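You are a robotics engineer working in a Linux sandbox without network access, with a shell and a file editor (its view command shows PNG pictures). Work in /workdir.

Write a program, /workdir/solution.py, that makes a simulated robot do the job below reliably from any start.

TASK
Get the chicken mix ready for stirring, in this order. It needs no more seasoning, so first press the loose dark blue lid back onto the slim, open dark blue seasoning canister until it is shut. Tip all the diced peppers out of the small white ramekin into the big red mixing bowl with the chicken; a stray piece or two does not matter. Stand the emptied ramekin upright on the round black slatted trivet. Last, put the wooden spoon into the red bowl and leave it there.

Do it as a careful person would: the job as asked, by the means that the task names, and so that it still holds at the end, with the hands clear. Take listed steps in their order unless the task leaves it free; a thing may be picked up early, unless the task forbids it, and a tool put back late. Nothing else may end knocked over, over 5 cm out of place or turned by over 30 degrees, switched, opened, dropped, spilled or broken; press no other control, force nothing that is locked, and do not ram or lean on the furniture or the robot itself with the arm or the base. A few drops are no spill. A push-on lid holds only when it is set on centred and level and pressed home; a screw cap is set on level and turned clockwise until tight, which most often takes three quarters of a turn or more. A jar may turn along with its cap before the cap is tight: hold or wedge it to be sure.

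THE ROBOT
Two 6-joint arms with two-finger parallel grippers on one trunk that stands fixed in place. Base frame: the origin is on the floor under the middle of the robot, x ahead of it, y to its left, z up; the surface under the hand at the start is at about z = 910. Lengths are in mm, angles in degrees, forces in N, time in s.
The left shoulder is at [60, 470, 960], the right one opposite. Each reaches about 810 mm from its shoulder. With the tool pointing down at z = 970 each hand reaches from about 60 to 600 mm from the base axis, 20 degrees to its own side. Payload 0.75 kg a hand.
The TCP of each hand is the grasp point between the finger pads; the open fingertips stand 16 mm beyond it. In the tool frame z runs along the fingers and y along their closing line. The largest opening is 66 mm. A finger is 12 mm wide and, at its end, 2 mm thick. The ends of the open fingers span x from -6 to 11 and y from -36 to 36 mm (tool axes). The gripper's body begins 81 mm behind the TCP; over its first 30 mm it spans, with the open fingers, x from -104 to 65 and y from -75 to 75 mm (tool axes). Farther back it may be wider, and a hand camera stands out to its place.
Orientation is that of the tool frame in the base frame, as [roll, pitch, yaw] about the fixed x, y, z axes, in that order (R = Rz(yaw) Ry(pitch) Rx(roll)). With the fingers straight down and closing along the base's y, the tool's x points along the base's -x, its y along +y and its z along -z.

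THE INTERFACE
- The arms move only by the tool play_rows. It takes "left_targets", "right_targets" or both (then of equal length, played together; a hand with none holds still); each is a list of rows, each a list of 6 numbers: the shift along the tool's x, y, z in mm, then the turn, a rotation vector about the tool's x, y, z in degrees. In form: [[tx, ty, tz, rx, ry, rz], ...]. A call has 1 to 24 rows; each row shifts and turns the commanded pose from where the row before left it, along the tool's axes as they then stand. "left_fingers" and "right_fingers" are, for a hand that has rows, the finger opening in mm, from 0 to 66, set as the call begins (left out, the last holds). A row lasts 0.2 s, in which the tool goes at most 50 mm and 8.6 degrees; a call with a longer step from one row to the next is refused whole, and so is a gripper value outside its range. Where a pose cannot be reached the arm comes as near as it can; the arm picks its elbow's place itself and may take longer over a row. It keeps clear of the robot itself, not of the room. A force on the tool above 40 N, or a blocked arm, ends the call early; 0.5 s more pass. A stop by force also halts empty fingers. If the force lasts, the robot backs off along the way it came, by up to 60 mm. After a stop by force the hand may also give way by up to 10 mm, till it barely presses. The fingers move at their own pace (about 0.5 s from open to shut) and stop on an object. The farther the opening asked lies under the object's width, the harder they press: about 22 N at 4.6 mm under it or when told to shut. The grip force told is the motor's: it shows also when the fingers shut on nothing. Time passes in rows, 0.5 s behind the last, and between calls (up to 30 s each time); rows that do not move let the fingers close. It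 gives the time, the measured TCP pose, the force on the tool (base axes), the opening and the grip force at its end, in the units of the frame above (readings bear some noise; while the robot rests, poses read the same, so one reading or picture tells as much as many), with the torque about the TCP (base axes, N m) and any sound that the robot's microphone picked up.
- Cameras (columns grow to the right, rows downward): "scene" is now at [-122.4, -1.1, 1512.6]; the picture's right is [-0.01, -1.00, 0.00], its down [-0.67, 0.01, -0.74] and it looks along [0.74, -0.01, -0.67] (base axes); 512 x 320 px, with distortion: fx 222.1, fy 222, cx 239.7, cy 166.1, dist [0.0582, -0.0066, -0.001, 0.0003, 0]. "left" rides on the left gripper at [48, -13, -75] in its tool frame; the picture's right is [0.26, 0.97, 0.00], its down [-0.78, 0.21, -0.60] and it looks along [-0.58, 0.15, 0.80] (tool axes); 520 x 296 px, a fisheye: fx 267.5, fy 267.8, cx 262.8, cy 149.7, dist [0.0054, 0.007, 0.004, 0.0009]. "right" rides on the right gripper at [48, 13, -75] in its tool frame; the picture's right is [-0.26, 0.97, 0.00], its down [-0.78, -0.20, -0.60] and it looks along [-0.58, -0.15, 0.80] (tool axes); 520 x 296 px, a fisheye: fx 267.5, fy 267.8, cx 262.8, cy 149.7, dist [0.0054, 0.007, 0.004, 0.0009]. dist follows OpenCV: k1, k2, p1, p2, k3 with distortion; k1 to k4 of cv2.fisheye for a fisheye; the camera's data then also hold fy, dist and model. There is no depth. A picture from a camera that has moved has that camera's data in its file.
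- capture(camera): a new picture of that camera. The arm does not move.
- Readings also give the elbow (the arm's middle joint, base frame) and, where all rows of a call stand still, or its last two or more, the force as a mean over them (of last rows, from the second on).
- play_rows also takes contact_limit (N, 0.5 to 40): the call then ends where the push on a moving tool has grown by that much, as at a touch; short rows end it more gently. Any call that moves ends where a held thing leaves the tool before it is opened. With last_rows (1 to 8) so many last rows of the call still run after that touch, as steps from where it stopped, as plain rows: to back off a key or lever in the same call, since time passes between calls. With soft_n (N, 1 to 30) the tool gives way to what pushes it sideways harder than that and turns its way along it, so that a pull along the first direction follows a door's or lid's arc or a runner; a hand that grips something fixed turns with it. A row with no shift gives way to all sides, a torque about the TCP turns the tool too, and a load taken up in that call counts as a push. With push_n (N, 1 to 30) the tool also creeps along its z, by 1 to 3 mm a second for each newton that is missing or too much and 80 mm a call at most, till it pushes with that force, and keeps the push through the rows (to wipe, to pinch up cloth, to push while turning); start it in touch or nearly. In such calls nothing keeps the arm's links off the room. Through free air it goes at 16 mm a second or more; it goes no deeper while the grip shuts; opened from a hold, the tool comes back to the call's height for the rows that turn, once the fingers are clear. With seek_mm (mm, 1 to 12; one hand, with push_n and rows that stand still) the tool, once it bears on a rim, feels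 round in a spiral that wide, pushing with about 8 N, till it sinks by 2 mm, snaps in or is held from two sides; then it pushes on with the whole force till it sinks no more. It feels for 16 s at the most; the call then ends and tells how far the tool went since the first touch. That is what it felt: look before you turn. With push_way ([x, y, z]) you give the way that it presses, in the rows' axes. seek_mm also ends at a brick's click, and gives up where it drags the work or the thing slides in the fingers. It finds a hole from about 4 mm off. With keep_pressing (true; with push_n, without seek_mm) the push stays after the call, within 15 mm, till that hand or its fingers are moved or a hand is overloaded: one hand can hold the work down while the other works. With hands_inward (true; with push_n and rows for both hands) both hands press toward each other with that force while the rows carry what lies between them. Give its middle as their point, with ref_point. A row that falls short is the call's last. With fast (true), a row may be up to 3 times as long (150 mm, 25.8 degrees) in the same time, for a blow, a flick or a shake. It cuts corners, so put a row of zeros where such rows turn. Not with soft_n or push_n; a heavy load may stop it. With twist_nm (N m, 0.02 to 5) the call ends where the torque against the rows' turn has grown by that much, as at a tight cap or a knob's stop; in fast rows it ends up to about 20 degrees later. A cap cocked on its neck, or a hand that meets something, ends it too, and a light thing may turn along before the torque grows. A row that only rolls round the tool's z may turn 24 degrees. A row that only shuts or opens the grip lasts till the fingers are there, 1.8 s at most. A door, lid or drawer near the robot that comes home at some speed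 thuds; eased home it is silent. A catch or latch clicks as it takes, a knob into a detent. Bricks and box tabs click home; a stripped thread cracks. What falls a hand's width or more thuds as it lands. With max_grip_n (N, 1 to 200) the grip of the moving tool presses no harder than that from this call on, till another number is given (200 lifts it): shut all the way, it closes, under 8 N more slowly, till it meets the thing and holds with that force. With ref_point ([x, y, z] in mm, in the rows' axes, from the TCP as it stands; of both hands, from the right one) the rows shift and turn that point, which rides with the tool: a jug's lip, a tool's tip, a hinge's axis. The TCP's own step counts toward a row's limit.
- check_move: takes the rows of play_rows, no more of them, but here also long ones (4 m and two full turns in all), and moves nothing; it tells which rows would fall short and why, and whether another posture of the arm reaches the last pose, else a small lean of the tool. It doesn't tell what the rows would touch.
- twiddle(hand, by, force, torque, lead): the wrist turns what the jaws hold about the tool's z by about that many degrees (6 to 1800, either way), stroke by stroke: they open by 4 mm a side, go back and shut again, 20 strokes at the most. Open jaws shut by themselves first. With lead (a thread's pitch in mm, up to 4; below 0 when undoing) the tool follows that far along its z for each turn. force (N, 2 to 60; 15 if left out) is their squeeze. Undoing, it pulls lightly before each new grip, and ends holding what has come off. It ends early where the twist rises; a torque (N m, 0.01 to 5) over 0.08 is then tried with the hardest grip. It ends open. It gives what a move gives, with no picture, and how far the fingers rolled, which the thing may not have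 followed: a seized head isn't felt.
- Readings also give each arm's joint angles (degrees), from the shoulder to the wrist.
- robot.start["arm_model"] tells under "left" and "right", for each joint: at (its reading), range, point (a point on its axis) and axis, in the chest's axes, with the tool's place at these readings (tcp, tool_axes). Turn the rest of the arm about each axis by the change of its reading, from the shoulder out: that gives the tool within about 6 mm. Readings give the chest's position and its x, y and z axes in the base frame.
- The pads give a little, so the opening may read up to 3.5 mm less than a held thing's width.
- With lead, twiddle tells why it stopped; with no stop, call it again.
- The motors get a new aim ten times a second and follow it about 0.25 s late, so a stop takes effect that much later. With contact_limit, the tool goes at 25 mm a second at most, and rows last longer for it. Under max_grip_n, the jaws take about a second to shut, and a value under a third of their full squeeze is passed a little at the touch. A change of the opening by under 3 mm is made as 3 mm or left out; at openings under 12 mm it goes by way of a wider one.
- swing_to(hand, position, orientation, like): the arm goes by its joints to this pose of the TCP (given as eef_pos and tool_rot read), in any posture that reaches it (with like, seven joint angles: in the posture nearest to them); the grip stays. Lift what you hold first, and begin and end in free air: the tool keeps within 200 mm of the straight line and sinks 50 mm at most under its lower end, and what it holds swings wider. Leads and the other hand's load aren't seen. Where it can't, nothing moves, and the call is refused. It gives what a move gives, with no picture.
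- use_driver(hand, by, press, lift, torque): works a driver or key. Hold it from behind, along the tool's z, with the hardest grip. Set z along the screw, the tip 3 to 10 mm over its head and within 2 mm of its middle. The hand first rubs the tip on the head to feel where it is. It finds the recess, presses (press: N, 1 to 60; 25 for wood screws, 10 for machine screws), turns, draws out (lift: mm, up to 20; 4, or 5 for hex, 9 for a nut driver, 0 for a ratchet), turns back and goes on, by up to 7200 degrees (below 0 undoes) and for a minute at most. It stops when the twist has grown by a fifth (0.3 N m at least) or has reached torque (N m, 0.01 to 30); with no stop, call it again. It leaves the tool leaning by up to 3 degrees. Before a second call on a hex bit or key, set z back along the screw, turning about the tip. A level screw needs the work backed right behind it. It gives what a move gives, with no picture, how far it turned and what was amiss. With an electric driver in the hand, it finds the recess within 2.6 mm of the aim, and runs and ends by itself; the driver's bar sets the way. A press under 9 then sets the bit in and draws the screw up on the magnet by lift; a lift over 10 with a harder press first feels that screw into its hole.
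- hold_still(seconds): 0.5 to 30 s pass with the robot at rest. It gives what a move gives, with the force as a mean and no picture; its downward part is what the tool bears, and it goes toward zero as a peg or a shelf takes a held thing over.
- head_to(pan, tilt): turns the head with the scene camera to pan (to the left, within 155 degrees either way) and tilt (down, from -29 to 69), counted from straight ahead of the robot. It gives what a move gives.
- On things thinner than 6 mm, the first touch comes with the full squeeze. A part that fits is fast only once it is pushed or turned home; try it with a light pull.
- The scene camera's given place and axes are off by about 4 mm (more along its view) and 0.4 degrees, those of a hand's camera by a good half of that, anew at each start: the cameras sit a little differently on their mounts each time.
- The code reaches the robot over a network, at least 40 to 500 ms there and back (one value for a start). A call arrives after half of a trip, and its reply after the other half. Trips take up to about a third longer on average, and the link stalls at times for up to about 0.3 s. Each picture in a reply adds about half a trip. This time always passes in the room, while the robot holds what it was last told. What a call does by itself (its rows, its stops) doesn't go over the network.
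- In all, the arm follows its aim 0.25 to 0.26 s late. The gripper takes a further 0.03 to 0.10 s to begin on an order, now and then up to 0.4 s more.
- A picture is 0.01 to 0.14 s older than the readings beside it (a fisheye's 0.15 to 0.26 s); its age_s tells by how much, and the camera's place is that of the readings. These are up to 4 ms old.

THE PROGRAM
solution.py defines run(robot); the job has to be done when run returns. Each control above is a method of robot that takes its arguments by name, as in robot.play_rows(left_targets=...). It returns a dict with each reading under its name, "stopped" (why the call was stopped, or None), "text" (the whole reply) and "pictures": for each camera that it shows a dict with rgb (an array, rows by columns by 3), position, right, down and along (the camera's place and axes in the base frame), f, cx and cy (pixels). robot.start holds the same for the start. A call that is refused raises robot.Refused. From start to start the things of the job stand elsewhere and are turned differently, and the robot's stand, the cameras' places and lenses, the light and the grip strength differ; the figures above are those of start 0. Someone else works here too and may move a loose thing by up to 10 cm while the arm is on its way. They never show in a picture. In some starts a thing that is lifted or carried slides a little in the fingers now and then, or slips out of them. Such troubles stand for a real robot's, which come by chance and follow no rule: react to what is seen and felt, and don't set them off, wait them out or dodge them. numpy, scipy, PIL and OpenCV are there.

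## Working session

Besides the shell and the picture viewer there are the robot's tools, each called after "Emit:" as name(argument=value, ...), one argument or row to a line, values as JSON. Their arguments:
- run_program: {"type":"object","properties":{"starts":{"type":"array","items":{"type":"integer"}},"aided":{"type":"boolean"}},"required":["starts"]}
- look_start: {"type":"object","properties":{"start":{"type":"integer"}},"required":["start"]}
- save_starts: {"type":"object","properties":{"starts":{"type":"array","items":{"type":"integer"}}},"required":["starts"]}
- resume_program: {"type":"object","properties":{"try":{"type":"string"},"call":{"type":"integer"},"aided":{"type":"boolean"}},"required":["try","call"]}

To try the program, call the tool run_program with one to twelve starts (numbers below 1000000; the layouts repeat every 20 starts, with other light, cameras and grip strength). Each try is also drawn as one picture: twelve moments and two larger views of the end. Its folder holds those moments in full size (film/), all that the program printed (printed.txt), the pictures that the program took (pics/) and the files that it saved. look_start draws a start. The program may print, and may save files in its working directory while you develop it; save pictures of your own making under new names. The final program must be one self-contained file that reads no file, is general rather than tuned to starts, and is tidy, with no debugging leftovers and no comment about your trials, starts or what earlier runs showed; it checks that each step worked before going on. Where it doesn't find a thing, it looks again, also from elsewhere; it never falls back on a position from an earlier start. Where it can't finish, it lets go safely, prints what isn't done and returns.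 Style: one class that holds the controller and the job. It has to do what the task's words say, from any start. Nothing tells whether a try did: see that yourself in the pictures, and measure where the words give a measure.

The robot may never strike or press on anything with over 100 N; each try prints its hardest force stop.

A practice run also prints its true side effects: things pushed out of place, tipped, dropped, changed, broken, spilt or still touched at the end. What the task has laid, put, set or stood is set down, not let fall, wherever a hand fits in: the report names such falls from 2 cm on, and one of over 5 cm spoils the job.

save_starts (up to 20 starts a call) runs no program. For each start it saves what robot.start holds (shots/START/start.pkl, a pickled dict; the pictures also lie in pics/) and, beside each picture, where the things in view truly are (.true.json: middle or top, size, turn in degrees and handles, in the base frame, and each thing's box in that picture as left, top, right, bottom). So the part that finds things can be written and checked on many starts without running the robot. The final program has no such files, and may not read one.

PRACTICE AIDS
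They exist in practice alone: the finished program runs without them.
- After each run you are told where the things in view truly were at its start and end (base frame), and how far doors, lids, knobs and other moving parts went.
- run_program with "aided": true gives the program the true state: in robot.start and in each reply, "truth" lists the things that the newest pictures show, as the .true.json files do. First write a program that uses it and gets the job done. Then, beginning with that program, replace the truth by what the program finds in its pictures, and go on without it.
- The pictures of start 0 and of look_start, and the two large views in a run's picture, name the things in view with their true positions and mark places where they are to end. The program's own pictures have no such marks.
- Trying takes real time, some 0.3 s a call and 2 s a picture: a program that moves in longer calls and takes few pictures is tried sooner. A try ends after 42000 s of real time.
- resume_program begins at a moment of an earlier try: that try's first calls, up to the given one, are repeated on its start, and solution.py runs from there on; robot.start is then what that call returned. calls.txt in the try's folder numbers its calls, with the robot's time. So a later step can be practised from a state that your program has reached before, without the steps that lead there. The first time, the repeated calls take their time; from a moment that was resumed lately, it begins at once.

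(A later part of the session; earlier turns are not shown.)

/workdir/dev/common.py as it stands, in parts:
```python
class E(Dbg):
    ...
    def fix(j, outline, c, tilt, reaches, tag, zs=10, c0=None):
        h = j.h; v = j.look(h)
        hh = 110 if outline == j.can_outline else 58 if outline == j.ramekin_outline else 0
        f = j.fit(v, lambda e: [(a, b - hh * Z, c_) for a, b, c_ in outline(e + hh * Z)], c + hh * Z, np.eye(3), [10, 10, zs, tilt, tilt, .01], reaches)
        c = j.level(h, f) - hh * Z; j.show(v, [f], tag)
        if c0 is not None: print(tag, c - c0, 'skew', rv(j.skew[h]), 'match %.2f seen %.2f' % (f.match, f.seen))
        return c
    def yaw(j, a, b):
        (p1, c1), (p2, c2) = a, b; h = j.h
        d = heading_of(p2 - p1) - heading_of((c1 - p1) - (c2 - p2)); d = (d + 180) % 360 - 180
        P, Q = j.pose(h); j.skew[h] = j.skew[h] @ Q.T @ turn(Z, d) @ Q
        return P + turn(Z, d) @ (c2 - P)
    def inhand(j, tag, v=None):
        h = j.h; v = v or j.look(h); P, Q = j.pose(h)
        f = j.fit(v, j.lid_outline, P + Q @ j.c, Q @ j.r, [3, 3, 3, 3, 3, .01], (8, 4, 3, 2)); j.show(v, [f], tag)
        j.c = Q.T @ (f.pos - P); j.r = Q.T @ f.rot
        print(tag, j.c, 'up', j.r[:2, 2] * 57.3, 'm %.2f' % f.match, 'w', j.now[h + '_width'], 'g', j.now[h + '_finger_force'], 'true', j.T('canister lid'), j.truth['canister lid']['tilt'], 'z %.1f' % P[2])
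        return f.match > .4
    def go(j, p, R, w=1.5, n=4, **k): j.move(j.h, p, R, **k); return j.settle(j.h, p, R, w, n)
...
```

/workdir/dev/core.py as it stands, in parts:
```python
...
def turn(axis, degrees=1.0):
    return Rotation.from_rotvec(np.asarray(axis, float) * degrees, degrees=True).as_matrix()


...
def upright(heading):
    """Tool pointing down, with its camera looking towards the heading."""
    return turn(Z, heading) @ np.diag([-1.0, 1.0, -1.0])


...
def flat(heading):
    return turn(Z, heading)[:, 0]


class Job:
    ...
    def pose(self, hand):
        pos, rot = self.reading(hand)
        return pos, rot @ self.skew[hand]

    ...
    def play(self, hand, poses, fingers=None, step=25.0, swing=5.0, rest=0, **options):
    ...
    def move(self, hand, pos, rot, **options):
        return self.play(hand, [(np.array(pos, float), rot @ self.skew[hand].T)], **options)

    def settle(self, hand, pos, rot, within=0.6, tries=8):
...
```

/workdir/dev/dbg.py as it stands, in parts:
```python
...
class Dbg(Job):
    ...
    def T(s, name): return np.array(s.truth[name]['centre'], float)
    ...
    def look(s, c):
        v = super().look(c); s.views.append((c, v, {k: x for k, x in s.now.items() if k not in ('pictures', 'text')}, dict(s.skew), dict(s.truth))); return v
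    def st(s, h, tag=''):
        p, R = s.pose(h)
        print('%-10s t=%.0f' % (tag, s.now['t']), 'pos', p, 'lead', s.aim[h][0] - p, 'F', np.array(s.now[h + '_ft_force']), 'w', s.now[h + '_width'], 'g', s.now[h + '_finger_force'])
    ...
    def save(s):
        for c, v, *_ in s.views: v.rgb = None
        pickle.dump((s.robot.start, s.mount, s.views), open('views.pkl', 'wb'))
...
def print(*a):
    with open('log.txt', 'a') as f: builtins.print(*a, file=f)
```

```bash
cd /workdir; ls; ls dev runs; cat dev/core.py
```

```text
dev
pics
runs
shots
solution.py
start0
dev:
base.py
common.py
core.py
dbg.py
e1.py
e2.py
e3.py
e4.py
geo.py
kin.py
m.png
m0.png
m1.png
m2.png
m3.png
m4.png
mont.py
off.py
plot.py
t1.py
t2.py
t3.py
t4.py
t5.py
t6.py
t7.py
t8.py

runs:
002_start0
003_start4
004_start0
004_start6
005_start1
005_start14
005_start9
006_start0
006_start6
007_start0
007_start3
007_start6
from types import SimpleNamespace

import cv2
import numpy as np
from scipy.ndimage import gaussian_filter1d, map_coordinates
from scipy.spatial.transform import Rotation

X, Y, Z = np.eye(3)
WORKTOP = 910.0
TIP = 16.6
DEAD_BAND = np.array([0.3, 0.6, 0.5, 0.3, 0.3, 0.3])

LID_R, LID_H = 34.7, 7.0
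CAN_R, CAN_H = 32.6, 110.0


def turn(axis, degrees=1.0):
    return Rotation.from_rotvec(np.asarray(axis, float) * degrees, degrees=True).as_matrix()


def turn_between(a, b):
    """Rotation vector (degrees, base axes) that takes orientation a to b."""
    return Rotation.from_matrix(b @ a.T).as_rotvec(degrees=True)


def unit(v):
    return v / (np.linalg.norm(v, axis=-1, keepdims=True) + 1e-12)


def upright(heading):
    """Tool pointing down, with its camera looking towards the heading."""
    return turn(Z, heading) @ np.diag([-1.0, 1.0, -1.0])


def heading_of(v):
    return np.degrees(np.arctan2(v[1], v[0]))


def flat(heading):
    return turn(Z, heading)[:, 0]


class Job:
    def __init__(self, robot):
        self.robot = robot
        self.now = dict(robot.start)
        self.arm, self.aim, self.mount, self.skew = {}, {}, {}, {}
        for hand in ("left", "right"):
            self.arm[hand] = self.read_arm(hand)
            self.aim[hand] = self.reading(hand)
            self.skew[hand] = np.eye(3)
            self.calibrate(hand, robot.start["pictures"][hand])

    # ---- kinematics

    def read_arm(self, hand):
        model = self.robot.start["arm_model"][hand]
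        chest = np.array(self.now["chest position"])
        used = [j for j, (low, high) in enumerate(model["range"]) if high > low]
        return SimpleNamespace(
            used=used, at=np.array(model["at"])[used], limits=np.array(model["range"])[used],
            points=np.array(model["point"])[used] + chest, axes=unit(np.array(model["axis"])[used]),
            tcp=np.array(model["tcp"]) + chest,
            tool=Rotation.from_matrix(np.array(model["tool_axes"]).T).as_matrix())

    def forward(self, hand, q):
        arm = self.arm[hand]
        steps = Rotation.from_rotvec(arm.axes * (q - arm.at)[:, None], degrees=True).as_matrix()
        rot, shift, axes, points = np.eye(3), np.zeros(3), [], []
        for step, axis, point in zip(steps, arm.axes, arm.points):
            axes.append(rot @ axis)
            points.append(rot @ point + shift)
            shift = shift + rot @ (point - step @ point)
            rot = rot @ step
        pos, axes, points = rot @ arm.tcp + shift, np.array(axes), np.array(points)
        jacobian = np.vstack([np.radians(np.cross(axes, pos - points)).T, axes.T])
        return pos, rot @ arm.tool, jacobian, points

    def inverse(self, hand, pos, rot, q=None):
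        q = self.joints(hand) if q is None else q.copy()
        for _ in range(40):
            p, r, jac, _ = self.forward(hand, q)
            miss = np.r_[pos - p, turn_between(r, rot)]
            step = np.linalg.solve(jac.T @ jac + 1e-4 * np.eye(6), jac.T @ miss)
            q += step * min(1.0, 15.0 / (np.abs(step).max() + 1e-9))
            if np.abs(step).max() < 1e-3:
                break
        return q

    def joints(self, hand):
        return np.array(self.now[hand + "_joint angles"], float)[self.arm[hand].used]

    def reading(self, hand):
        rot = Rotation.from_euler("xyz", self.now[hand + "_tool_rot"], degrees=True).as_matrix()
        return np.array(self.now[hand + "_eef_pos"], float), rot

    def pose(self, hand):
        pos, rot = self.reading(hand)
        return pos, rot @ self.skew[hand]

    # ---- motion

    def call(self, name, **args):
        reply = getattr(self.robot, name)(**args)
        self.now.update(reply)
        return reply

    def play(self, hand, poses, fingers=None, step=25.0, swing=5.0, rest=0, **options):
        pos, rot = self.aim[hand]
        rows = []
        for to_pos, to_rot in poses:
            spin = rot.T @ turn_between(rot, to_rot)
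            n = int(max(1, np.ceil(np.linalg.norm(to_pos - pos) / step), np.ceil(np.linalg.norm(spin) / swing)))
            shift = (to_pos - pos) / n
            for _ in range(n):
                rows.append(np.r_[rot.T @ shift, spin / n].tolist())
                rot = rot @ turn(spin / n)
            pos = np.array(to_pos, float)
        rows += [[0.0] * 6] * rest
        if fingers is not None:
            options[hand + "_fingers"] = float(fingers)
        for first in range(0, len(rows), 24):
            reply = self.call("play_rows", **{hand + "_targets": rows[first:first + 24]}, **options)
            if reply["stopped"]:
                self.aim[hand] = self.reading(hand)
                return reply["stopped"]
        self.aim[hand] = (pos, rot)
        return None

    def move(self, hand, pos, rot, **options):
        return self.play(hand, [(np.array(pos, float), rot @ self.skew[hand].T)], **options)

    def settle(self, hand, pos, rot, within=0.6, tries=8):
        rot = rot @ self.skew[hand].T
        goal = self.inverse(hand, pos, rot)
        lever = np.linalg.norm(self.forward(hand, goal)[2][:3], axis=0) + 0.8
        last = None
        for k in range(tries):
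            p, r = self.reading(hand)
            if np.linalg.norm(p - pos) < within and np.linalg.norm(turn_between(r, rot)) < 0.7:
                break
            q = self.inverse(hand, p, r, goal)
            lead = self.inverse(hand, *self.aim[hand], goal) - q
            miss = goal - q
            way = np.sign(miss)
            push = np.maximum(lead * way, 0.55 * DEAD_BAND)
            if last is not None:
                push += 0.15 * DEAD_BAND * ((np.abs(q - last) < 0.03) & (lead * way > 0))
            push = np.where(np.abs(miss) * lever > 0.45 * within, way * np.minimum(push, 1.7 * DEAD_BAND), 0.5 * lead)
            last = q
            self.play(hand, [self.forward(hand, goal + push)[:2]])
        self.tries = k
        return np.linalg.norm(self.reading(hand)[0] - pos)

    # ---- pictures

    def view_of(self, picture, pos, rot):
        rgb = picture["rgb"].astype(np.float32)
        bright = rgb.mean(2)
        low, high = np.percentile(bright, [60, 92])
        white = np.median(rgb[(bright >= low) & (bright <= high)], axis=0)
        return SimpleNamespace(
            rgb=rgb / white, pos=pos, rot=rot, focus=np.array([picture["f"], picture["fy"]]),
            centre=np.array([picture["cx"], picture["cy"]]), dist=picture["dist"],
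            fisheye=picture["model"] == "fisheye", free=np.ones(bright.shape, np.float32), raw=picture["rgb"])

    @staticmethod
    def axes_of(picture):
        return Rotation.from_matrix(np.array([picture[k] for k in ("right", "down", "along")]).T).as_matrix()

    def look(self, camera):
        picture = self.call("capture", camera=camera)["pictures"][camera]
        if camera == "scene":
            return self.view_of(picture, np.array(picture["position"]), self.axes_of(picture))
        pos, rot = self.pose(camera)
        offset, axes = self.mount[camera]
        view = self.view_of(picture, pos + rot @ offset, rot @ axes)
        self.hide_fingers(view, camera)
        return view

    def hide_fingers(self, view, hand):
        pos, rot = self.pose(hand)
        blade = [(9, -1, 17.5), (-2.5, -1, 17.5), (9, 3.5, 17.5), (-28, 5.5, -54), (20, 23, -36), (22, 3, -36), (-15, 26, -60)]
        knuckle = [(20, 4, -32), (20, 30, -32), (30, 5, -44), (30, 30, -44), (30, 5, -60), (30, 32, -60), (-28, 5.5, -60), (-20, 40, -70)]
        for side in (-1, 1):
            for corners in (blade, knuckle):
                c = (np.array(corners, float) + [0, self.now[hand + "_width"] / 2, 0]) * [1, side, 1]
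                c = np.concatenate([(c[:, None] * t + c[None] * (1 - t)).reshape(-1, 3) for t in (0.25, 0.5)])
                hull = cv2.convexHull(self.project(view, pos + c @ rot.T).round().astype(np.int32))
                cv2.fillConvexPoly(view.free, hull, 0.0)
        view.free = cv2.erode(view.free, np.ones((5, 5), np.uint8))

    @staticmethod
    def project(view, points):
        q = (points - view.pos) @ view.rot
        x, y, z = q[..., 0], q[..., 1], q[..., 2]
        if view.fisheye:
            r = np.hypot(x, y) + 1e-9
            angle = np.arctan2(r, z)
            gain = angle * np.polyval([*view.dist[::-1], 1.0], angle ** 2) / r
            x, y = x * gain, y * gain
        else:
            k1, k2, p1, p2, k3 = view.dist
            x, y = np.clip([x, y] / np.maximum(z, 1e-6), -1.8, 1.8)
            r2 = x * x + y * y
            gain = np.polyval([k3, k2, k1, 1.0], r2)
            x, y = (x * gain + 2 * p1 * x * y + p2 * (r2 + 2 * x * x),
                    y * gain + 2 * p2 * x * y + p1 * (r2 + 2 * y * y))
        return np.stack([x, y], -1) * view.focus + view.centre

    @staticmethod
    def sample(image, pixels, outside="nearest"):
        return map_coordinates(image, [pixels[..., 1], pixels[..., 0]], order=1, mode=outside)

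    def cue(self, view, name):
        r, g, b = np.moveaxis(cv2.GaussianBlur(view.rgb, (0, 0), 0.6), 2, 0)
        light = (r + g + b) / 3
        if name == "dark":
            return -light
        if name == "light":
            return light
        if name == "tan":
            return 2.0 * ((r + g) / 2 - b)

    def fit(self, view, outline, pos, rot, spread, reaches=(10, 5, 3, 2)):
        start_pos, start_rot, x = np.array(pos, float), rot, np.zeros(6)
        spread, cues = np.array(spread, float), {}

        def place(x, points):
            return self.project(view, start_pos + x[:3] + points @ (turn(x[3:]) @ start_rot).T)

        for reach in reaches:
            eye = (turn(x[3:]) @ start_rot).T @ (view.pos - start_pos - x[:3])
            steps = np.arange(-reach - 1, reach + 1.01, 0.25)
            found = []
            for cue, points, along in outline(eye):
                if cue not in cues:
                    cues[cue] = self.cue(view, cue)
                at = place(x, points)
                out = unit(place(x, points + 0.3 * along) - at) @ [[0, 1], [-1, 0]]
                lines = at[:, None] + out[:, None] * steps[:, None]
                drop = -4 * gaussian_filter1d(self.sample(cues[cue], lines), 2.0, order=1, mode="nearest")
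                drop *= self.sample(view.free, lines, "constant") > 0.9
                best = (drop * np.exp(-0.5 * (steps / reach) ** 2)).argmax(1)
                each = np.arange(len(best))
                for _ in range(3):
                    best = np.clip(best, 1, len(steps) - 2)
                    before, peak, after = (drop[each, best + k] for k in (-1, 0, 1))
                    shift = steps[best] + 0.25 * np.clip((after - before) / (2 * (2 * peak - before - after) + 1e-9), -1, 1)
                    best = best + (after > peak) - (before > peak)
                seen = self.sample(view.free, at, "constant") > 0.9
                strong = seen & (peak > 0.015) & (before > 0) & (after > 0)
                found.append((points, at + out * shift[:, None], out, strong * np.minimum(peak / 0.05, 1.0), seen))
            points, edges, normals, weights, seen = (np.concatenate(part) for part in zip(*found))
            scale = 0.2 * reach
            for _ in range(6):
                at = place(x, points)
                miss = ((edges - at) * normals).sum(1)
                jac = np.stack([((place(x + 0.01 * d, points) - at) * normals).sum(1) / 0.01 for d in np.eye(6)], 1)
                w = weights / (1 + (miss / scale) ** 2) ** 2 / (1.5 * scale) ** 2
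                info = jac.T @ (jac * w[:, None]) + np.diag(spread ** -2)
                x += np.linalg.solve(info, jac.T @ (w * miss) - x / spread ** 2)
        hits = (np.abs(miss) < 0.8) & (weights > 0)
        return SimpleNamespace(pos=start_pos + x[:3], rot=turn(x[3:]) @ start_rot, seen=seen.mean(),
                               match=hits.sum() / max(seen.sum(), 1), error=np.sqrt(np.diag(np.linalg.inv(info))),
                               dbg=(at, edges, hits, seen), rms=np.sqrt(np.mean(miss[hits] ** 2)) if hits.any() else 9)

    @staticmethod
    def arc(cue, radius, height, degrees):
        a = np.radians(degrees)
        return (cue, np.stack([radius * np.cos(a), radius * np.sin(a), height + 0 * a], 1),
                np.stack([-np.sin(a), np.cos(a), 0 * a], 1))

    @staticmethod
    def line(cue, a, b, n, lo=0.1, hi=0.9):
        a, b = np.array(a, float), np.array(b, float)
        return cue, a + np.linspace(lo, hi, n)[:, None] * (b - a), np.tile(unit(b - a), (n, 1))

    def calibrate(self, hand, picture):
        pos, rot = self.reading(hand)
        view = self.view_of(picture, rot.T @ (picture["position"] - pos), rot.T @ self.axes_of(picture))
        half = self.now[hand + "_width"] / 2
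        edges = []
        for side in (-1, 1):
            corners = np.array([(14.72, 15.56, -15), (8.18, 2.52, 16.74), (8.18, 0, 16.74), (-1.38, -0.06, 16.59), (-18.08, 4.5, -30)])
            corners = (corners + [0, half, 0]) * [1, side, 1]
            for a, b, n, trim in ((0, 1, 16, 0.1), (2, 3, 8, 0.2), (3, 4, 16, 0.08)):
                edges.append(self.line("dark", *corners[[a, b][::side]], n, trim, 1 - trim))
        found = self.fit(view, lambda eye: edges, np.zeros(3), np.eye(3), [2.5, 2.5, 3, 0.2, 0.2, 0.2], (16, 10, 5, 3, 2))
        self.mount[hand] = (found.rot.T @ (view.pos - found.pos), found.rot.T @ view.rot)
        return view, found

    def lid_outline(self, eye):
        near = np.degrees(np.arccos(min(LID_R / np.hypot(eye[0], eye[1]), 1.0)))
        a = np.arange(-180, 180, 3.0)
        return [self.arc("dark", LID_R, 0.0, heading_of(eye) + a[np.abs(a) < near - 10]),
                self.arc("dark", LID_R, 5.7, heading_of(eye) + a[np.abs(a) >= near])]

    def can_outline(self, eye):
        near = np.degrees(np.arccos(min(CAN_R / np.hypot(eye[0], eye[1]), 1.0)))
        a = np.arange(-180, 180, 3.0)
        return [self.arc("tan", CAN_R, CAN_H - 3.5, heading_of(eye) + a[np.abs(a) < near - 10][::2]),
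                self.arc("tan", CAN_R, CAN_H, heading_of(eye) + a[np.abs(a) > near]),
                self.arc("dark", CAN_R - 1.8, CAN_H - 0.5, heading_of(eye) + a)]

    def ramekin_outline(self, eye):
        return [self.arc("dark", 44.2, 58.0, np.arange(0, 360, 3.0))]

    def level(self, hand, found):
        """Takes the lean of a thing that stands upright as the hand's own skew; gives the thing's place."""
        pos, rot = self.pose(hand)
        fix = turn(np.cross(found.rot[:, 2], Z), 57.3)
        self.skew[hand] = self.skew[hand] @ rot.T @ fix @ rot
        return pos + fix @ (found.pos - pos)
```

```bash
cd /workdir/dev; cat dbg.py common.py e3.py e4.py off.py mont.py
```

```text
import pickle
np.set_printoptions(precision=1, suppress=True, linewidth=200)
class Dbg(Job):
    n_pic = 0
    def __init__(s, robot):
        s.views = []
        super().__init__(robot)
        s.truth = {}
        s.note(robot.start)
    def note(s, r):
        for t in r.get('truth') or []:
            if isinstance(t, dict) and 'name' in t: s.truth[t['name']] = t
    def T(s, name): return np.array(s.truth[name]['centre'], float)
    def call(s, name, **a):
        r = super().call(name, **a)
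        if hasattr(s, 'truth'): s.note(r)
        if r['stopped']: print('   STOP', name, r['stopped'])
        extra = [l for l in r['text'].split('\n') if not l.startswith(('t:', 'left', 'right', 'chest', 'head', 'taken', 'truth', 'stop'))]
        if extra: print('   TEXT', extra)
        return r
    def look(s, c):
        v = super().look(c); s.views.append((c, v, {k: x for k, x in s.now.items() if k not in ('pictures', 'text')}, dict(s.skew), dict(s.truth))); return v
    def st(s, h, tag=''):
        p, R = s.pose(h)
        print('%-10s t=%.0f' % (tag, s.now['t']), 'pos', p, 'lead', s.aim[h][0] - p, 'F', np.array(s.now[h + '_ft_force']), 'w', s.now[h + '_width'], 'g', s.now[h + '_finger_force'])
    def show(s, v, fits, tag):
        im = cv2.resize(v.raw[:, :, ::-1], None, fx=2, fy=2, interpolation=cv2.INTER_CUBIC)
        cs, _ = cv2.findContours(cv2.resize((v.free < .5).astype(np.uint8), None, fx=2, fy=2), cv2.RETR_EXTERNAL, cv2.CHAIN_APPROX_SIMPLE)
        cv2.drawContours(im, cs, -1, (255, 0, 255), 1)
        for f in fits:
            for a, e, hit, seen in zip(*f.dbg):
                if np.abs(a).max() < 2000: cv2.circle(im, tuple(int(round(k * 2 + .5)) for k in a), 1, (0, 255, 0) if hit else (0, 0, 255) if seen else (255, 128, 0), -1)
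        Dbg.n_pic += 1
        cv2.imwrite('d%02d_%s.jpg' % (Dbg.n_pic, tag), im)
    def save(s):
        for c, v, *_ in s.views: v.rgb = None
        pickle.dump((s.robot.start, s.mount, s.views), open('views.pkl', 'wb'))
def rv(R): return Rotation.from_matrix(R).as_rotvec(degrees=True)
import builtins
def print(*a):
    with open('log.txt', 'a') as f: builtins.print(*a, file=f)

class E(Dbg):
    h = 'right'
    def fix(j, outline, c, tilt, reaches, tag, zs=10, c0=None):
        h = j.h; v = j.look(h)
        hh = 110 if outline == j.can_outline else 58 if outline == j.ramekin_outline else 0
        f = j.fit(v, lambda e: [(a, b - hh * Z, c_) for a, b, c_ in outline(e + hh * Z)], c + hh * Z, np.eye(3), [10, 10, zs, tilt, tilt, .01], reaches)
        c = j.level(h, f) - hh * Z; j.show(v, [f], tag)
        if c0 is not None: print(tag, c - c0, 'skew', rv(j.skew[h]), 'match %.2f seen %.2f' % (f.match, f.seen))
        return c
    def yaw(j, a, b):
        (p1, c1), (p2, c2) = a, b; h = j.h
        d = heading_of(p2 - p1) - heading_of((c1 - p1) - (c2 - p2)); d = (d + 180) % 360 - 180
        P, Q = j.pose(h); j.skew[h] = j.skew[h] @ Q.T @ turn(Z, d) @ Q
        return P + turn(Z, d) @ (c2 - P)
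    def inhand(j, tag, v=None):
        h = j.h; v = v or j.look(h); P, Q = j.pose(h)
        f = j.fit(v, j.lid_outline, P + Q @ j.c, Q @ j.r, [3, 3, 3, 3, 3, .01], (8, 4, 3, 2)); j.show(v, [f], tag)
        j.c = Q.T @ (f.pos - P); j.r = Q.T @ f.rot
        print(tag, j.c, 'up', j.r[:2, 2] * 57.3, 'm %.2f' % f.match, 'w', j.now[h + '_width'], 'g', j.now[h + '_finger_force'], 'true', j.T('canister lid'), j.truth['canister lid']['tilt'], 'z %.1f' % P[2])
        return f.match > .4
    def go(j, p, R, w=1.5, n=4, **k): j.move(j.h, p, R, **k); return j.settle(j.h, p, R, w, n)
    def find_lid(j, hd):
        h = j.h; R = upright(hd); fw = flat(hd); j.look('scene')
        lid = j.T('canister lid'); lid[2] = 910; lid0 = lid.copy()
        j.go(lid - 70 * fw + 70 * Z, R, fingers=66); lid = j.fix(j.lid_outline, lid, 3, (20, 12, 6, 3, 2), 'lid'); a = (j.pose(h)[0], lid)
        j.go(lid - 24 * fw + 32 * Z, R); lid = j.fix(j.lid_outline, lid, 1, (8, 5, 3, 2), 'lid', c0=lid0); lid = j.yaw(a, (j.pose(h)[0], lid))
        return lid

OFFS = {}
def run(robot):
    j = Dbg(robot); h = 'right'
    lid = j.T('canister lid'); lid[2] = 910; can = j.T('seasoning canister'); can[2] = 910
    lid0 = lid.copy(); can0 = can.copy()
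    hd = 10; R = upright(hd); fw = flat(hd); side = flat(hd + 90)
    def yaw(a, b):
        (p1, c1), (p2, c2) = a, b
        d = heading_of(p2 - p1) - heading_of((c1 - p1) - (c2 - p2)); d = (d + 180) % 360 - 180
        P, Q = j.pose(h); j.skew[h] = j.skew[h] @ Q.T @ turn(Z, d) @ Q
        return P + turn(Z, d) @ (c2 - P)
    def fix(outline, c, c0, tilt, reaches, tag, zs=10):
        v = j.look(h)
        if inhand.held:
            P, Q = j.pose(h); a = np.radians(np.arange(0, 360, 10))
            ring = np.vstack([np.stack([36 * np.cos(a), 36 * np.sin(a), 0 * a + z], 1) for z in (0, 7)]) @ inhand.r.T + inhand.c
            inhand('held', v)
            cv2.fillConvexPoly(v.free, cv2.convexHull(j.project(v, P + ring @ Q.T).round().astype(np.int32)), 0.)
        hh = 110 if outline == j.can_outline else 0
        f = j.fit(v, lambda e: [(a, b - hh * Z, c_) for a, b, c_ in outline(e + hh * Z)], c + hh * Z, np.eye(3), [10, 10, zs, tilt, tilt, .01], reaches)
        c = j.level(h, f) - hh * Z; j.show(v, [f], tag)
        print(tag, c - c0, 'skew', rv(j.skew[h]), 'match %.2f seen %.2f' % (f.match, f.seen))
        return c
    def inhand(tag, v=None):
        v = v or j.look(h); P, Q = j.pose(h)
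        f = j.fit(v, j.lid_outline, P + Q @ inhand.c, Q @ inhand.r, [3, 3, 3, 3, 3, .01], (6, 3, 2)); j.show(v, [f], tag)
        inhand.c = Q.T @ (f.pos - P); inhand.r = Q.T @ f.rot
        print(tag, 'in hand', inhand.c, 'up', inhand.r[:2, 2] * 57.3, 'match %.2f' % f.match, 'w', j.now[h + '_width'], 'g', j.now[h + '_finger_force'], 'true', j.T('canister lid'), j.truth['canister lid']['tilt'], j.T('seasoning canister'))
    inhand.held = False
    def go(p, w=1.5, n=4): j.move(h, p, R); return j.settle(h, p, R, w, n)
    # canister first
    j.move(h, can - 70 * fw + 220 * Z, R); go(can - 70 * fw + 175 * Z); can = fix(j.can_outline, can, can0, 3, (20, 12, 6, 3, 2), 'can'); a = (j.pose(h)[0], can)
    go(can - 14 * fw + 160 * Z); can = fix(j.can_outline, can, can0, 1, (10, 6, 3, 2), 'can'); can = yaw(a, (j.pose(h)[0], can))
    go(can - 14 * fw + 140 * Z); can = fix(j.can_outline, can, can0, 1, (6, 3, 2), 'can')
    j.move(h, can - 14 * fw + 180 * Z, R); j.move(h, lid - 70 * fw + 180 * Z, R)
    go(lid - 70 * fw + 70 * Z); lid = fix(j.lid_outline, lid, lid0, 3, (20, 12, 6, 3, 2), 'lid'); a = (j.pose(h)[0], lid)
    go(lid - 24 * fw + 32 * Z); lid = fix(j.lid_outline, lid, lid0, 1, (8, 5, 3, 2), 'lid'); lid = yaw(a, (j.pose(h)[0], lid)); print('skew', rv(j.skew[h]))
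    for back, up in ((23, 24), (22, 19.5), (17, 19.5), (11, 19.5)):
        e = j.settle(h, lid - back * fw + up * Z, R, 0.8, 5); j.st(h, 'down %.1f %d' % (e, j.tries))
    inhand.c = np.array([-14, 0, 19.]); inhand.r = np.diag([-1., 1, -1])
    j.play(h, [j.aim[h]], fingers=0, rest=5, max_grip_n=10); inhand('shut')
    p = j.pose(h)[0]
    j.move(h, p + 30 * Z, R, step=8); inhand('lift'); inhand.held = True
    stop = j.move(h, p + 160 * Z, R, step=15)
    if stop: j.save(); return
    def over(up, off=np.zeros(3)): return can + (110 + up) * Z - R @ inhand.c + off
    go(over(50, 10 * fw)); c2 = fix(j.can_outline, can, can0, .05, (8, 5, 3, 2), 'cres', 1)
    go(over(30)); c2 = fix(j.can_outline, can, can0, .05, (8, 5, 3, 2), 'cres', 1)
    off = OFFS.get(round(robot.start['pictures']['scene']['f']), 0) * side
    for up in (15, 8, 4, 2, 0, -1.5, -3):
        e = j.settle(h, over(up, off), R, 0.5, 4); j.st(h, 'set %.1f %.1f %d' % (up, e, j.tries)); print('      miss', j.pose(h)[0] - over(up, off))
    inhand('set'); print('lid-can', j.pose(h)[0] + j.pose(h)[1] @ inhand.c - can)
    j.play(h, [j.aim[h]], fingers=66, rest=2); inhand('open'); print('lid-can', j.pose(h)[0] + j.pose(h)[1] @ inhand.c - can)
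    p = j.pose(h)[0]; j.settle(h, p - 6 * fw + 3 * Z, R, 1, 2); inhand.held = False
    go(p - 10 * fw + 25 * Z)
    top = fix(j.lid_outline, can + 107 * Z, can, .05, (8, 5, 3, 2), 'on'); print(j.truth['canister lid'])
    p = top + (7 + TIP + 6) * Z + R @ [-3.4, 0, 0]
    j.move(h, p + 5 * Z, R, fingers=0, rest=3, max_grip_n=200); j.settle(h, p, R, 1.0)
    for k in range(14):
        P, Q = j.aim[h]; j.play(h, [(P - 2 * Z, Q)]); j.st(h, 'press')
        if j.now[h + '_ft_force'][2] > 32 or j.now['stopped']: break
    j.move(h, p + 20 * Z, R, step=10); j.move(h, top - 24 * fw + 45 * Z, R, fingers=66, rest=3)
    top = fix(j.lid_outline, can + 107 * Z, can, .05, (8, 5, 3, 2), 'after'); print(j.truth['canister lid'], j.truth['seasoning canister'])
    j.save()

def run(robot):
    j = E(robot); h = 'right'
    hd = 0; R = upright(hd); fw = flat(hd)
    home = j.T('canister lid') * [1, 1, 0] + [-30, -80, 0]
    for force in (1.5, 3, 5):
        print('--- force', force)
        lid = j.find_lid(hd)
        for back, up in ((22, 20), (16, 19), (10, 19)):
            e = j.settle(h, lid - back * fw + up * Z, R, 0.8, 4)
        j.c = np.array([-14, 0, 19.]); j.r = np.diag([-1., 1, -1]); j.inhand('open')
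        j.play(h, [j.aim[h]], fingers=0, rest=6, max_grip_n=force)
        if not j.inhand('shut'): j.move(h, j.pose(h)[0] + 50 * Z, R); continue
        p = j.pose(h)[0]; q = home + (p[2] + 30) * Z
        ok = not j.move(h, p + 30 * Z, R, step=8) and j.inhand('lift')
        for step in (8, 16, 30):
            ok = ok and not j.play(h, [(x, R @ j.skew[h].T) for x in (q, q + 100 * Z, q, q - 60 * Y)], step=step) and j.inhand('speed %d' % step)
        if ok:
            j.go(q - 28 * Z, R, 1, step=8); j.play(h, [j.aim[h]], fingers=66, rest=2); j.move(h, q - 15 * fw, R, step=8)
    j.save()
import sys,os
exec(open('/workdir/dev/core.py').read()+open('/workdir/dev/dbg.py').read())
from mont import mont
print=builtins.print
class Rb: pass
def loadrun(d):
    st,mount,views=pickle.load(open(f'/workdir/runs/{d}/views.pkl','rb'))
    r=Rb(); r.start=st; j=Dbg(r); out=[]
    for c,v,now,skew,truth in views:
        w=j.view_of(dict(rgb=v.raw,f=1,fy=1,cx=0,cy=0,dist=0,model=''),0,0); v.rgb=w.rgb; v.cam=c; v.now=now; v.skew=skew; v.truth=truth; v.tag=now.get('tag'); out.append(v)
    return j,out
def overlay(v,fits,sc=2):
    im = cv2.resize(v.raw[:, :, ::-1], None, fx=sc, fy=sc, interpolation=cv2.INTER_CUBIC)
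    for f in fits:
        for a, e, hit, seen in zip(*f.dbg):
            if np.abs(a).max() < 2000: cv2.circle(im, tuple(int(round((k+.5) * sc - .5)) for k in a), 1, (0, 255, 0) if hit else (0, 0, 255) if seen else (255, 128, 0), -1)
    return im
import sys,cv2,numpy as np,os
def mont(files,out,scale=2,cols=2,labels=None):
    ims=[]
    for k,f in enumerate(files):
        im=cv2.imread(f) if isinstance(f,str) else f
        im=cv2.resize(im,None,fx=scale,fy=scale,interpolation=cv2.INTER_CUBIC)
        lab = labels[k] if labels else (f.replace('runs/','').replace('/pics','') if isinstance(f,str) else str(k))
        cv2.putText(im,lab,(5,16),0,0.5,(0,255,255),1)
        ims.append(im)
    H=max(i.shape[0] for i in ims);W=max(i.shape[1] for i in ims)
    rows=(len(ims)+cols-1)//cols
    M=np.zeros((rows*H,cols*W,3),np.uint8)
    for k,im in enumerate(ims):
        r,c=divmod(k,cols);M[r*H:r*H+im.shape[0],c*W:c*W+im.shape[1]]=im
    cv2.imwrite(out,M)
if __name__=='__main__':
    mont(sys.argv[3:],'dev/m.png',float(sys.argv[1]),int(sys.argv[2]))
```

View /workdir/start0/pics/000_scene.png

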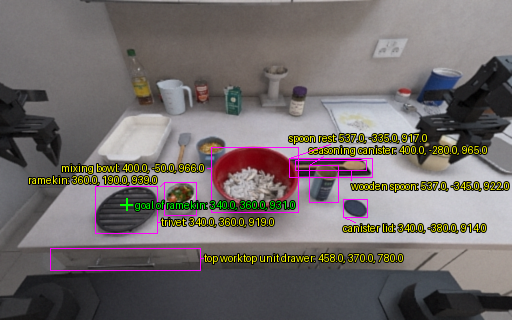

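```bash
cd /workdir/dev; cat > e5.py <<'EOF'

def leaning(hd, lean): return turn(flat(hd + 90), -lean) @ upright(hd)
def run(robot):
    j = E(robot); h = 'right'
    hd = 0; fw = flat(hd)
    home = j.T('canister lid') * [1, 1, 0] + [0, -80, 0]
    for lean, b, force in ((40, 12, 8), (40, 11, 200), (30, 11, 8)):
        print('--- lean', lean, b, force)
        R = leaning(hd, lean); K = R @ [8.18, 0, 16.74]
        j.look('scene'); lid = j.T('canister lid'); lid[2] = 910; lid0 = lid.copy()
        j.go(lid - 40 * fw + 70 * Z - K, R, fingers=66); lid = j.fix(j.lid_outline, lid, 3, (20, 12, 6, 3, 2), 'lid'); a = (j.pose(h)[0], lid)
        j.go(lid + b * fw + 25 * Z - K, R); lid = j.fix(j.lid_outline, lid, 1, (8, 5, 3, 2), 'lid', c0=lid0); lid = j.yaw(a, (j.pose(h)[0], lid))
        j.settle(h, lid + b * fw + 13 * Z - K, R, 0.8, 4); lid = j.fix(j.lid_outline, lid, 1, (5, 3, 2), 'lid', c0=lid0)
        for up in (9, 5, 2, 0):
            e = j.settle(h, lid + b * fw + up * Z - K, R, 0.8, 3); j.st(h, 'up %d' % up); print('      K', j.pose(h)[0] + j.pose(h)[1] @ R.T @ K - lid)
        P, Q = j.pose(h); j.c = Q.T @ (lid - P); j.r = Q.T
        def rel(): print('      lid rel K', R @ j.c - K, 'tilt', (R @ j.r)[:2, 2] * 57.3); return True
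        j.inhand('open'); rel()
        j.play(h, [j.aim[h]], fingers=0, rest=6, max_grip_n=force)
        if not j.inhand('shut'): j.move(h, j.pose(h)[0] + 50 * Z, R); continue
        rel()
        p = j.pose(h)[0]; q = home + (p[2] + 30) * Z
        ok = not j.move(h, p + 30 * Z, R, step=8) and j.inhand('lift') and rel()
        for step in (12, 30):
            ok = ok and not j.play(h, [(x, R @ j.skew[h].T) for x in (q, q + 100 * Z, q, q - 60 * Y)], step=step) and j.inhand('speed %d' % step) and rel()
        if ok:
            j.go(q - 28 * Z, R, 1, step=8); j.play(h, [j.aim[h]], fingers=66, rest=2); j.move(h, q + 15 * fw, R, step=8); j.st(h, 'left')
    j.save()
EOF
cat core.py dbg.py common.py e5.py > ../solution.py
```

```text
(no output)
```

Emit:
run_program(
  starts=[0],
  aided=true,
)

```text
start 0: the program ran to its end; ended at 142 s after 111 calls; force stops 0; side effects: none; picture: runs/008_start0/film.png
truly, at the start (base frame, mm): seasoning canister middle [400.0, -280.0, 965.0], turned -90.0 degrees; ramekin middle [360.0, 190.0, 939.0], turned -90.0 degrees; mixing bowl middle [400.0, -50.0, 966.0], turned -90.0 degrees; trivet middle [340.0, 360.0, 919.0], turned -90.0 degrees; wooden spoon middle [537.0, -345.0, 922.0], turned -89.0 degrees; canister lid middle [340.0, -380.0, 914.0], turned -90.0 degrees; spoon rest middle [537.0, -335.0, 917.0], turned -89.0 degrees; top worktop unit drawer middle [458.0, 370.0, 780.0], slid to 0.0 (shut 0.0, open 475.0)
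truly, at the end (base frame, mm): seasoning canister middle [400.0, -280.0, 965.0], turned -90.0 degrees; ramekin middle [360.0, 190.0, 939.0], turned -90.0 degrees; mixing bowl middle [400.0, -50.0, 966.0], turned -90.0 degrees; trivet middle [340.0, 360.0, 919.0], turned -90.0 degrees; wooden spoon middle [537.0, -345.0, 922.0], turned -89.0 degrees; canister lid middle [313.0, -513.0, 914.0], turned -87.0 degrees; spoon rest middle [537.0, -335.0, 917.0], turned -89.0 degrees; chip bowl middle [580.0, -750.0, 953.0], turned -90.0 degrees; top worktop unit drawer middle [458.0, 370.0, 780.0], slid to 0.0 (shut 0.0, open 475.0)
truly, parts that move: top worktop unit drawer slides from 0 (shut) to 475 (open) mm: 0 at the start, 0 to 0 on the way, 0 at the end; right pan cupboard door turns from 0 (shut) to 108 (open) degrees: 0 at the start, 0 to 0 on the way, 0 at the end
```

```bash
cd /workdir; cat runs/008_start0/log.txt; ls runs/008_start0; python3 dev/mont.py 0.5 3 runs/008_start0/d0[1-9]*.jpg
```

```text
--- lean 40 12 8
lid [-1.8  0.4 -0.6] skew [ 1.5  0.4 -1.3] match 1.00 seen 0.69
lid [-1.5  0.7 -0.2] skew [ 2.3  0.2 -0.5] match 0.99 seen 0.73
up 9       t=18 pos [ 345.7 -380.4  936.4] lead [0.8 2.6 1.2] F [-7.9 -7.3 -4. ] w 65.9 g 0.1
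      K [11.6 -1.2  8.5]
up 5       t=21 pos [ 345.2 -380.2  931.6] lead [2.2 1.6 2.3] F [-2.4  1.9 -2.3] w 65.9 g 0.0
      K [11.1 -0.9  3.7]
up 2       t=23 pos [ 345.6 -379.7  929.7] lead [-1.5  0.7 -6.2] F [2.4 0.4 7.6] w 65.9 g 0.1
      K [11.6 -0.5  1.8]
up 0       t=25 pos [ 345.7 -379.5  928.5] lead [-0.3  1.2 -5.8] F [-5.4 -4.   5.1] w 65.9 g 0.2
      K [11.6 -0.2  0.6]
open [18.4 -0.3  9.1] up [-36.4  -0.2] m 0.88 w 65.9 g 0.2 true [ 339. -380.  914.] 0 z 928.5
      lid rel K [-12.7  -0.3  -0.7] tilt [-0.6 -0.2]
shut [18.3 -0.4  8.9] up [-36.7  -0.4] m 0.86 w 65.6 g 6.6 true [ 341. -379.  914.] 0 z 928.2
      lid rel K [-12.8  -0.4  -0.5] tilt [-0.2 -0.4]
lift [18.4 -0.1  8.8] up [-36.1  -0.1] m 1.00 w 65.6 g 6.5 true [ 337. -382.  935.] 1 z 949.6
      lid rel K [-12.9  -0.1  -0.5] tilt [-1.  -0.1]
speed 12 [18.5 -0.   8.8] up [-36.1  -0.1] m 0.96 w 65.6 g 7.0 true [ 329. -514.  938.] 1 z 955.2
      lid rel K [-13.   -0.   -0.5] tilt [-0.9 -0.1]
speed 30 [18.5 -0.   8.8] up [-36.1  -0.1] m 0.97 w 65.6 g 6.4 true [ 327. -513.  941.] 1 z 958.4
      lid rel K [-13.   -0.   -0.6] tilt [-0.9 -0.1]
left       t=52 pos [ 352.9 -460.5  953.1] lead [2.1 0.5 5.1] F [-5.1 -1.2 -8.8] w 65.6 g 6.4
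--- lean 40 11 200
lid [2.9 0.3 4.7] skew [ 2.4  0.2 -0.5] match 0.04 seen 0.71
lid [ 2.8 -0.2  5. ] skew [ 2.8  0.2 -0.3] match 0.06 seen 0.73
up 9       t=67 pos [ 353.7 -459.1  941.7] lead [-3.2  1.7 -5.1] F [0.7 1.7 6.3] w 65.6 g 7.0
      K [11.4  0.2  8.6]
up 5       t=68 pos [ 353.6 -458.9  938.6] lead [-2.   1.7 -4.2] F [ 0.6 -2.3  8.5] w 65.6 g 7.1
      K [11.3  0.3  5.5]
up 2       t=72 pos [ 353.2 -459.5  934. ] lead [2.9 2.2 5.7] F [ 7.8  2.5 -8.3] w 65.6 g 6.7
      K [10.9 -0.3  0.9]
up 0       t=73 pos [ 353.2 -459.4  933.4] lead [-0.8  2.2 -3.1] F [3.7 0.8 7.1] w 65.6 g 6.5
      K [10.9 -0.2  0.3]
open [17.8 -0.2  9.5] up [-36.3  -0.1] m 0.80 w 65.6 g 6.5 true [ 344. -457.  916.] 1 z 933.4
      lid rel K [-12.   -0.2  -0.6] tilt [-0.7 -0.1]
shut [17.9 -0.2  9.4] up [-36.   -0.1] m 0.87 w 65.1 g 21.8 true [ 343. -457.  915.] 1 z 932.1
      lid rel K [-12.2  -0.2  -0.7] tilt [-1.1 -0.1]
lift [18.5 -0.1  8.9] up [-35.6   0. ] m 1.00 w 65.0 g 21.1 true [ 340. -459.  937.] 2 z 953.2
      lid rel K [-12.9  -0.1  -0.7] tilt [-1.6  0. ]
speed 12 [18.6 -0.   8.8] up [-35.7   0. ] m 0.95 w 65.0 g 21.6 true [ 328. -515.  943.] 2 z 960.7
      lid rel K [-13.1  -0.   -0.6] tilt [-1.4  0. ]
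speed 30 [18.6 -0.   8.8] up [-35.7  -0.1] m 0.97 w 65.0 g 21.5 true [ 327. -517.  946.] 2 z 963.1
      lid rel K [-13.1  -0.   -0.7] tilt [-1.4 -0.1]
left       t=99 pos [ 351.3 -460.5  955.3] lead [3.7 0.5 6.8] F [ -1.5   1.2 -10.6] w 65.9 g 0.1
--- lean 30 11 8
lid [ 0.1 -0.8  1.3] skew [1.8 1.7 0.4] match 1.00 seen 0.68
lid [ 0.7 -1.   1.1] skew [1.5 1.4 0.2] match 0.99 seen 0.73
up 9       t=116 pos [ 341.1 -459.7  938. ] lead [0.8 2.4 1.3] F [-5.5 -1.9 -2.2] w 65.9 g 0.2
      K [10.7 -0.8  8.3]
up 5       t=119 pos [ 340.5 -459.6  932.2] lead [0.7 2.3 1.8] F [-8.2  0.1 -0.1] w 65.9 g 0.0
      K [ 9.9 -0.6  2.5]
up 2       t=122 pos [ 342.1 -459.7  932. ] lead [0.3 2.4 1.1] F [-1.9 -0.5 -3.7] w 65.9 g 0.0
      K [11.8 -0.7  2.3]
up 0       t=126 pos [ 342.3 -459.9  930.7] lead [-5.5  2.4 -9.3] F [-0.1  0.8  8.5] w 65.9 g 0.0
      K [12.  -0.9  1. ]
open [18.  -0.3 12. ] up [-28.8  -0.4] m 0.94 w 65.9 g 0.0 true [ 332. -459.  914.] 0 z 930.7
      lid rel K [-10.9  -0.3  -0.8] tilt [ 0.1 -0.4]
shut [17.9 -0.3 12. ] up [-28.8  -0.4] m 0.93 w 65.8 g 6.4 true [ 332. -459.  914.] 0 z 930.5
      lid rel K [-10.8  -0.3  -0.7] tilt [ 0.1 -0.4]
lift [18.3 -0.1 11.9] up [-27.   -0.1] m 0.97 w 65.8 g 6.3 true [ 328. -461.  936.] 0 z 952.2
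      lid rel K [-11.2  -0.1  -0.8] tilt [-1.9 -0.1]
speed 12 [18.3 -0.2 12. ] up [-26.9  -0.2] m 0.99 w 65.8 g 6.3 true [ 326. -519.  942.] 1 z 959.6
      lid rel K [-11.1  -0.2  -0.9] tilt [-2.  -0.2]
   STOP play_rows stopped in row 12 (right hand): the held thing left the tool; the commanded pose is now the measured one
calls.txt
d01_lid.jpg
d02_lid.jpg
d03_lid.jpg
d04_open.jpg
d05_shut.jpg
d06_lift.jpg
d07_speed 12.jpg
d08_speed 30.jpg
d09_lid.jpg
d10_lid.jpg
d11_lid.jpg
d12_open.jpg
d13_shut.jpg
d14_lift.jpg
d15_speed 12.jpg
d16_speed 30.jpg
d17_lid.jpg
d18_lid.jpg
d19_lid.jpg
d20_open.jpg
d21_shut.jpg
d22_lift.jpg
d23_speed 12.jpg
film
film.png
log.txt
pics
printed.txt
solution.py
views.pkl
```

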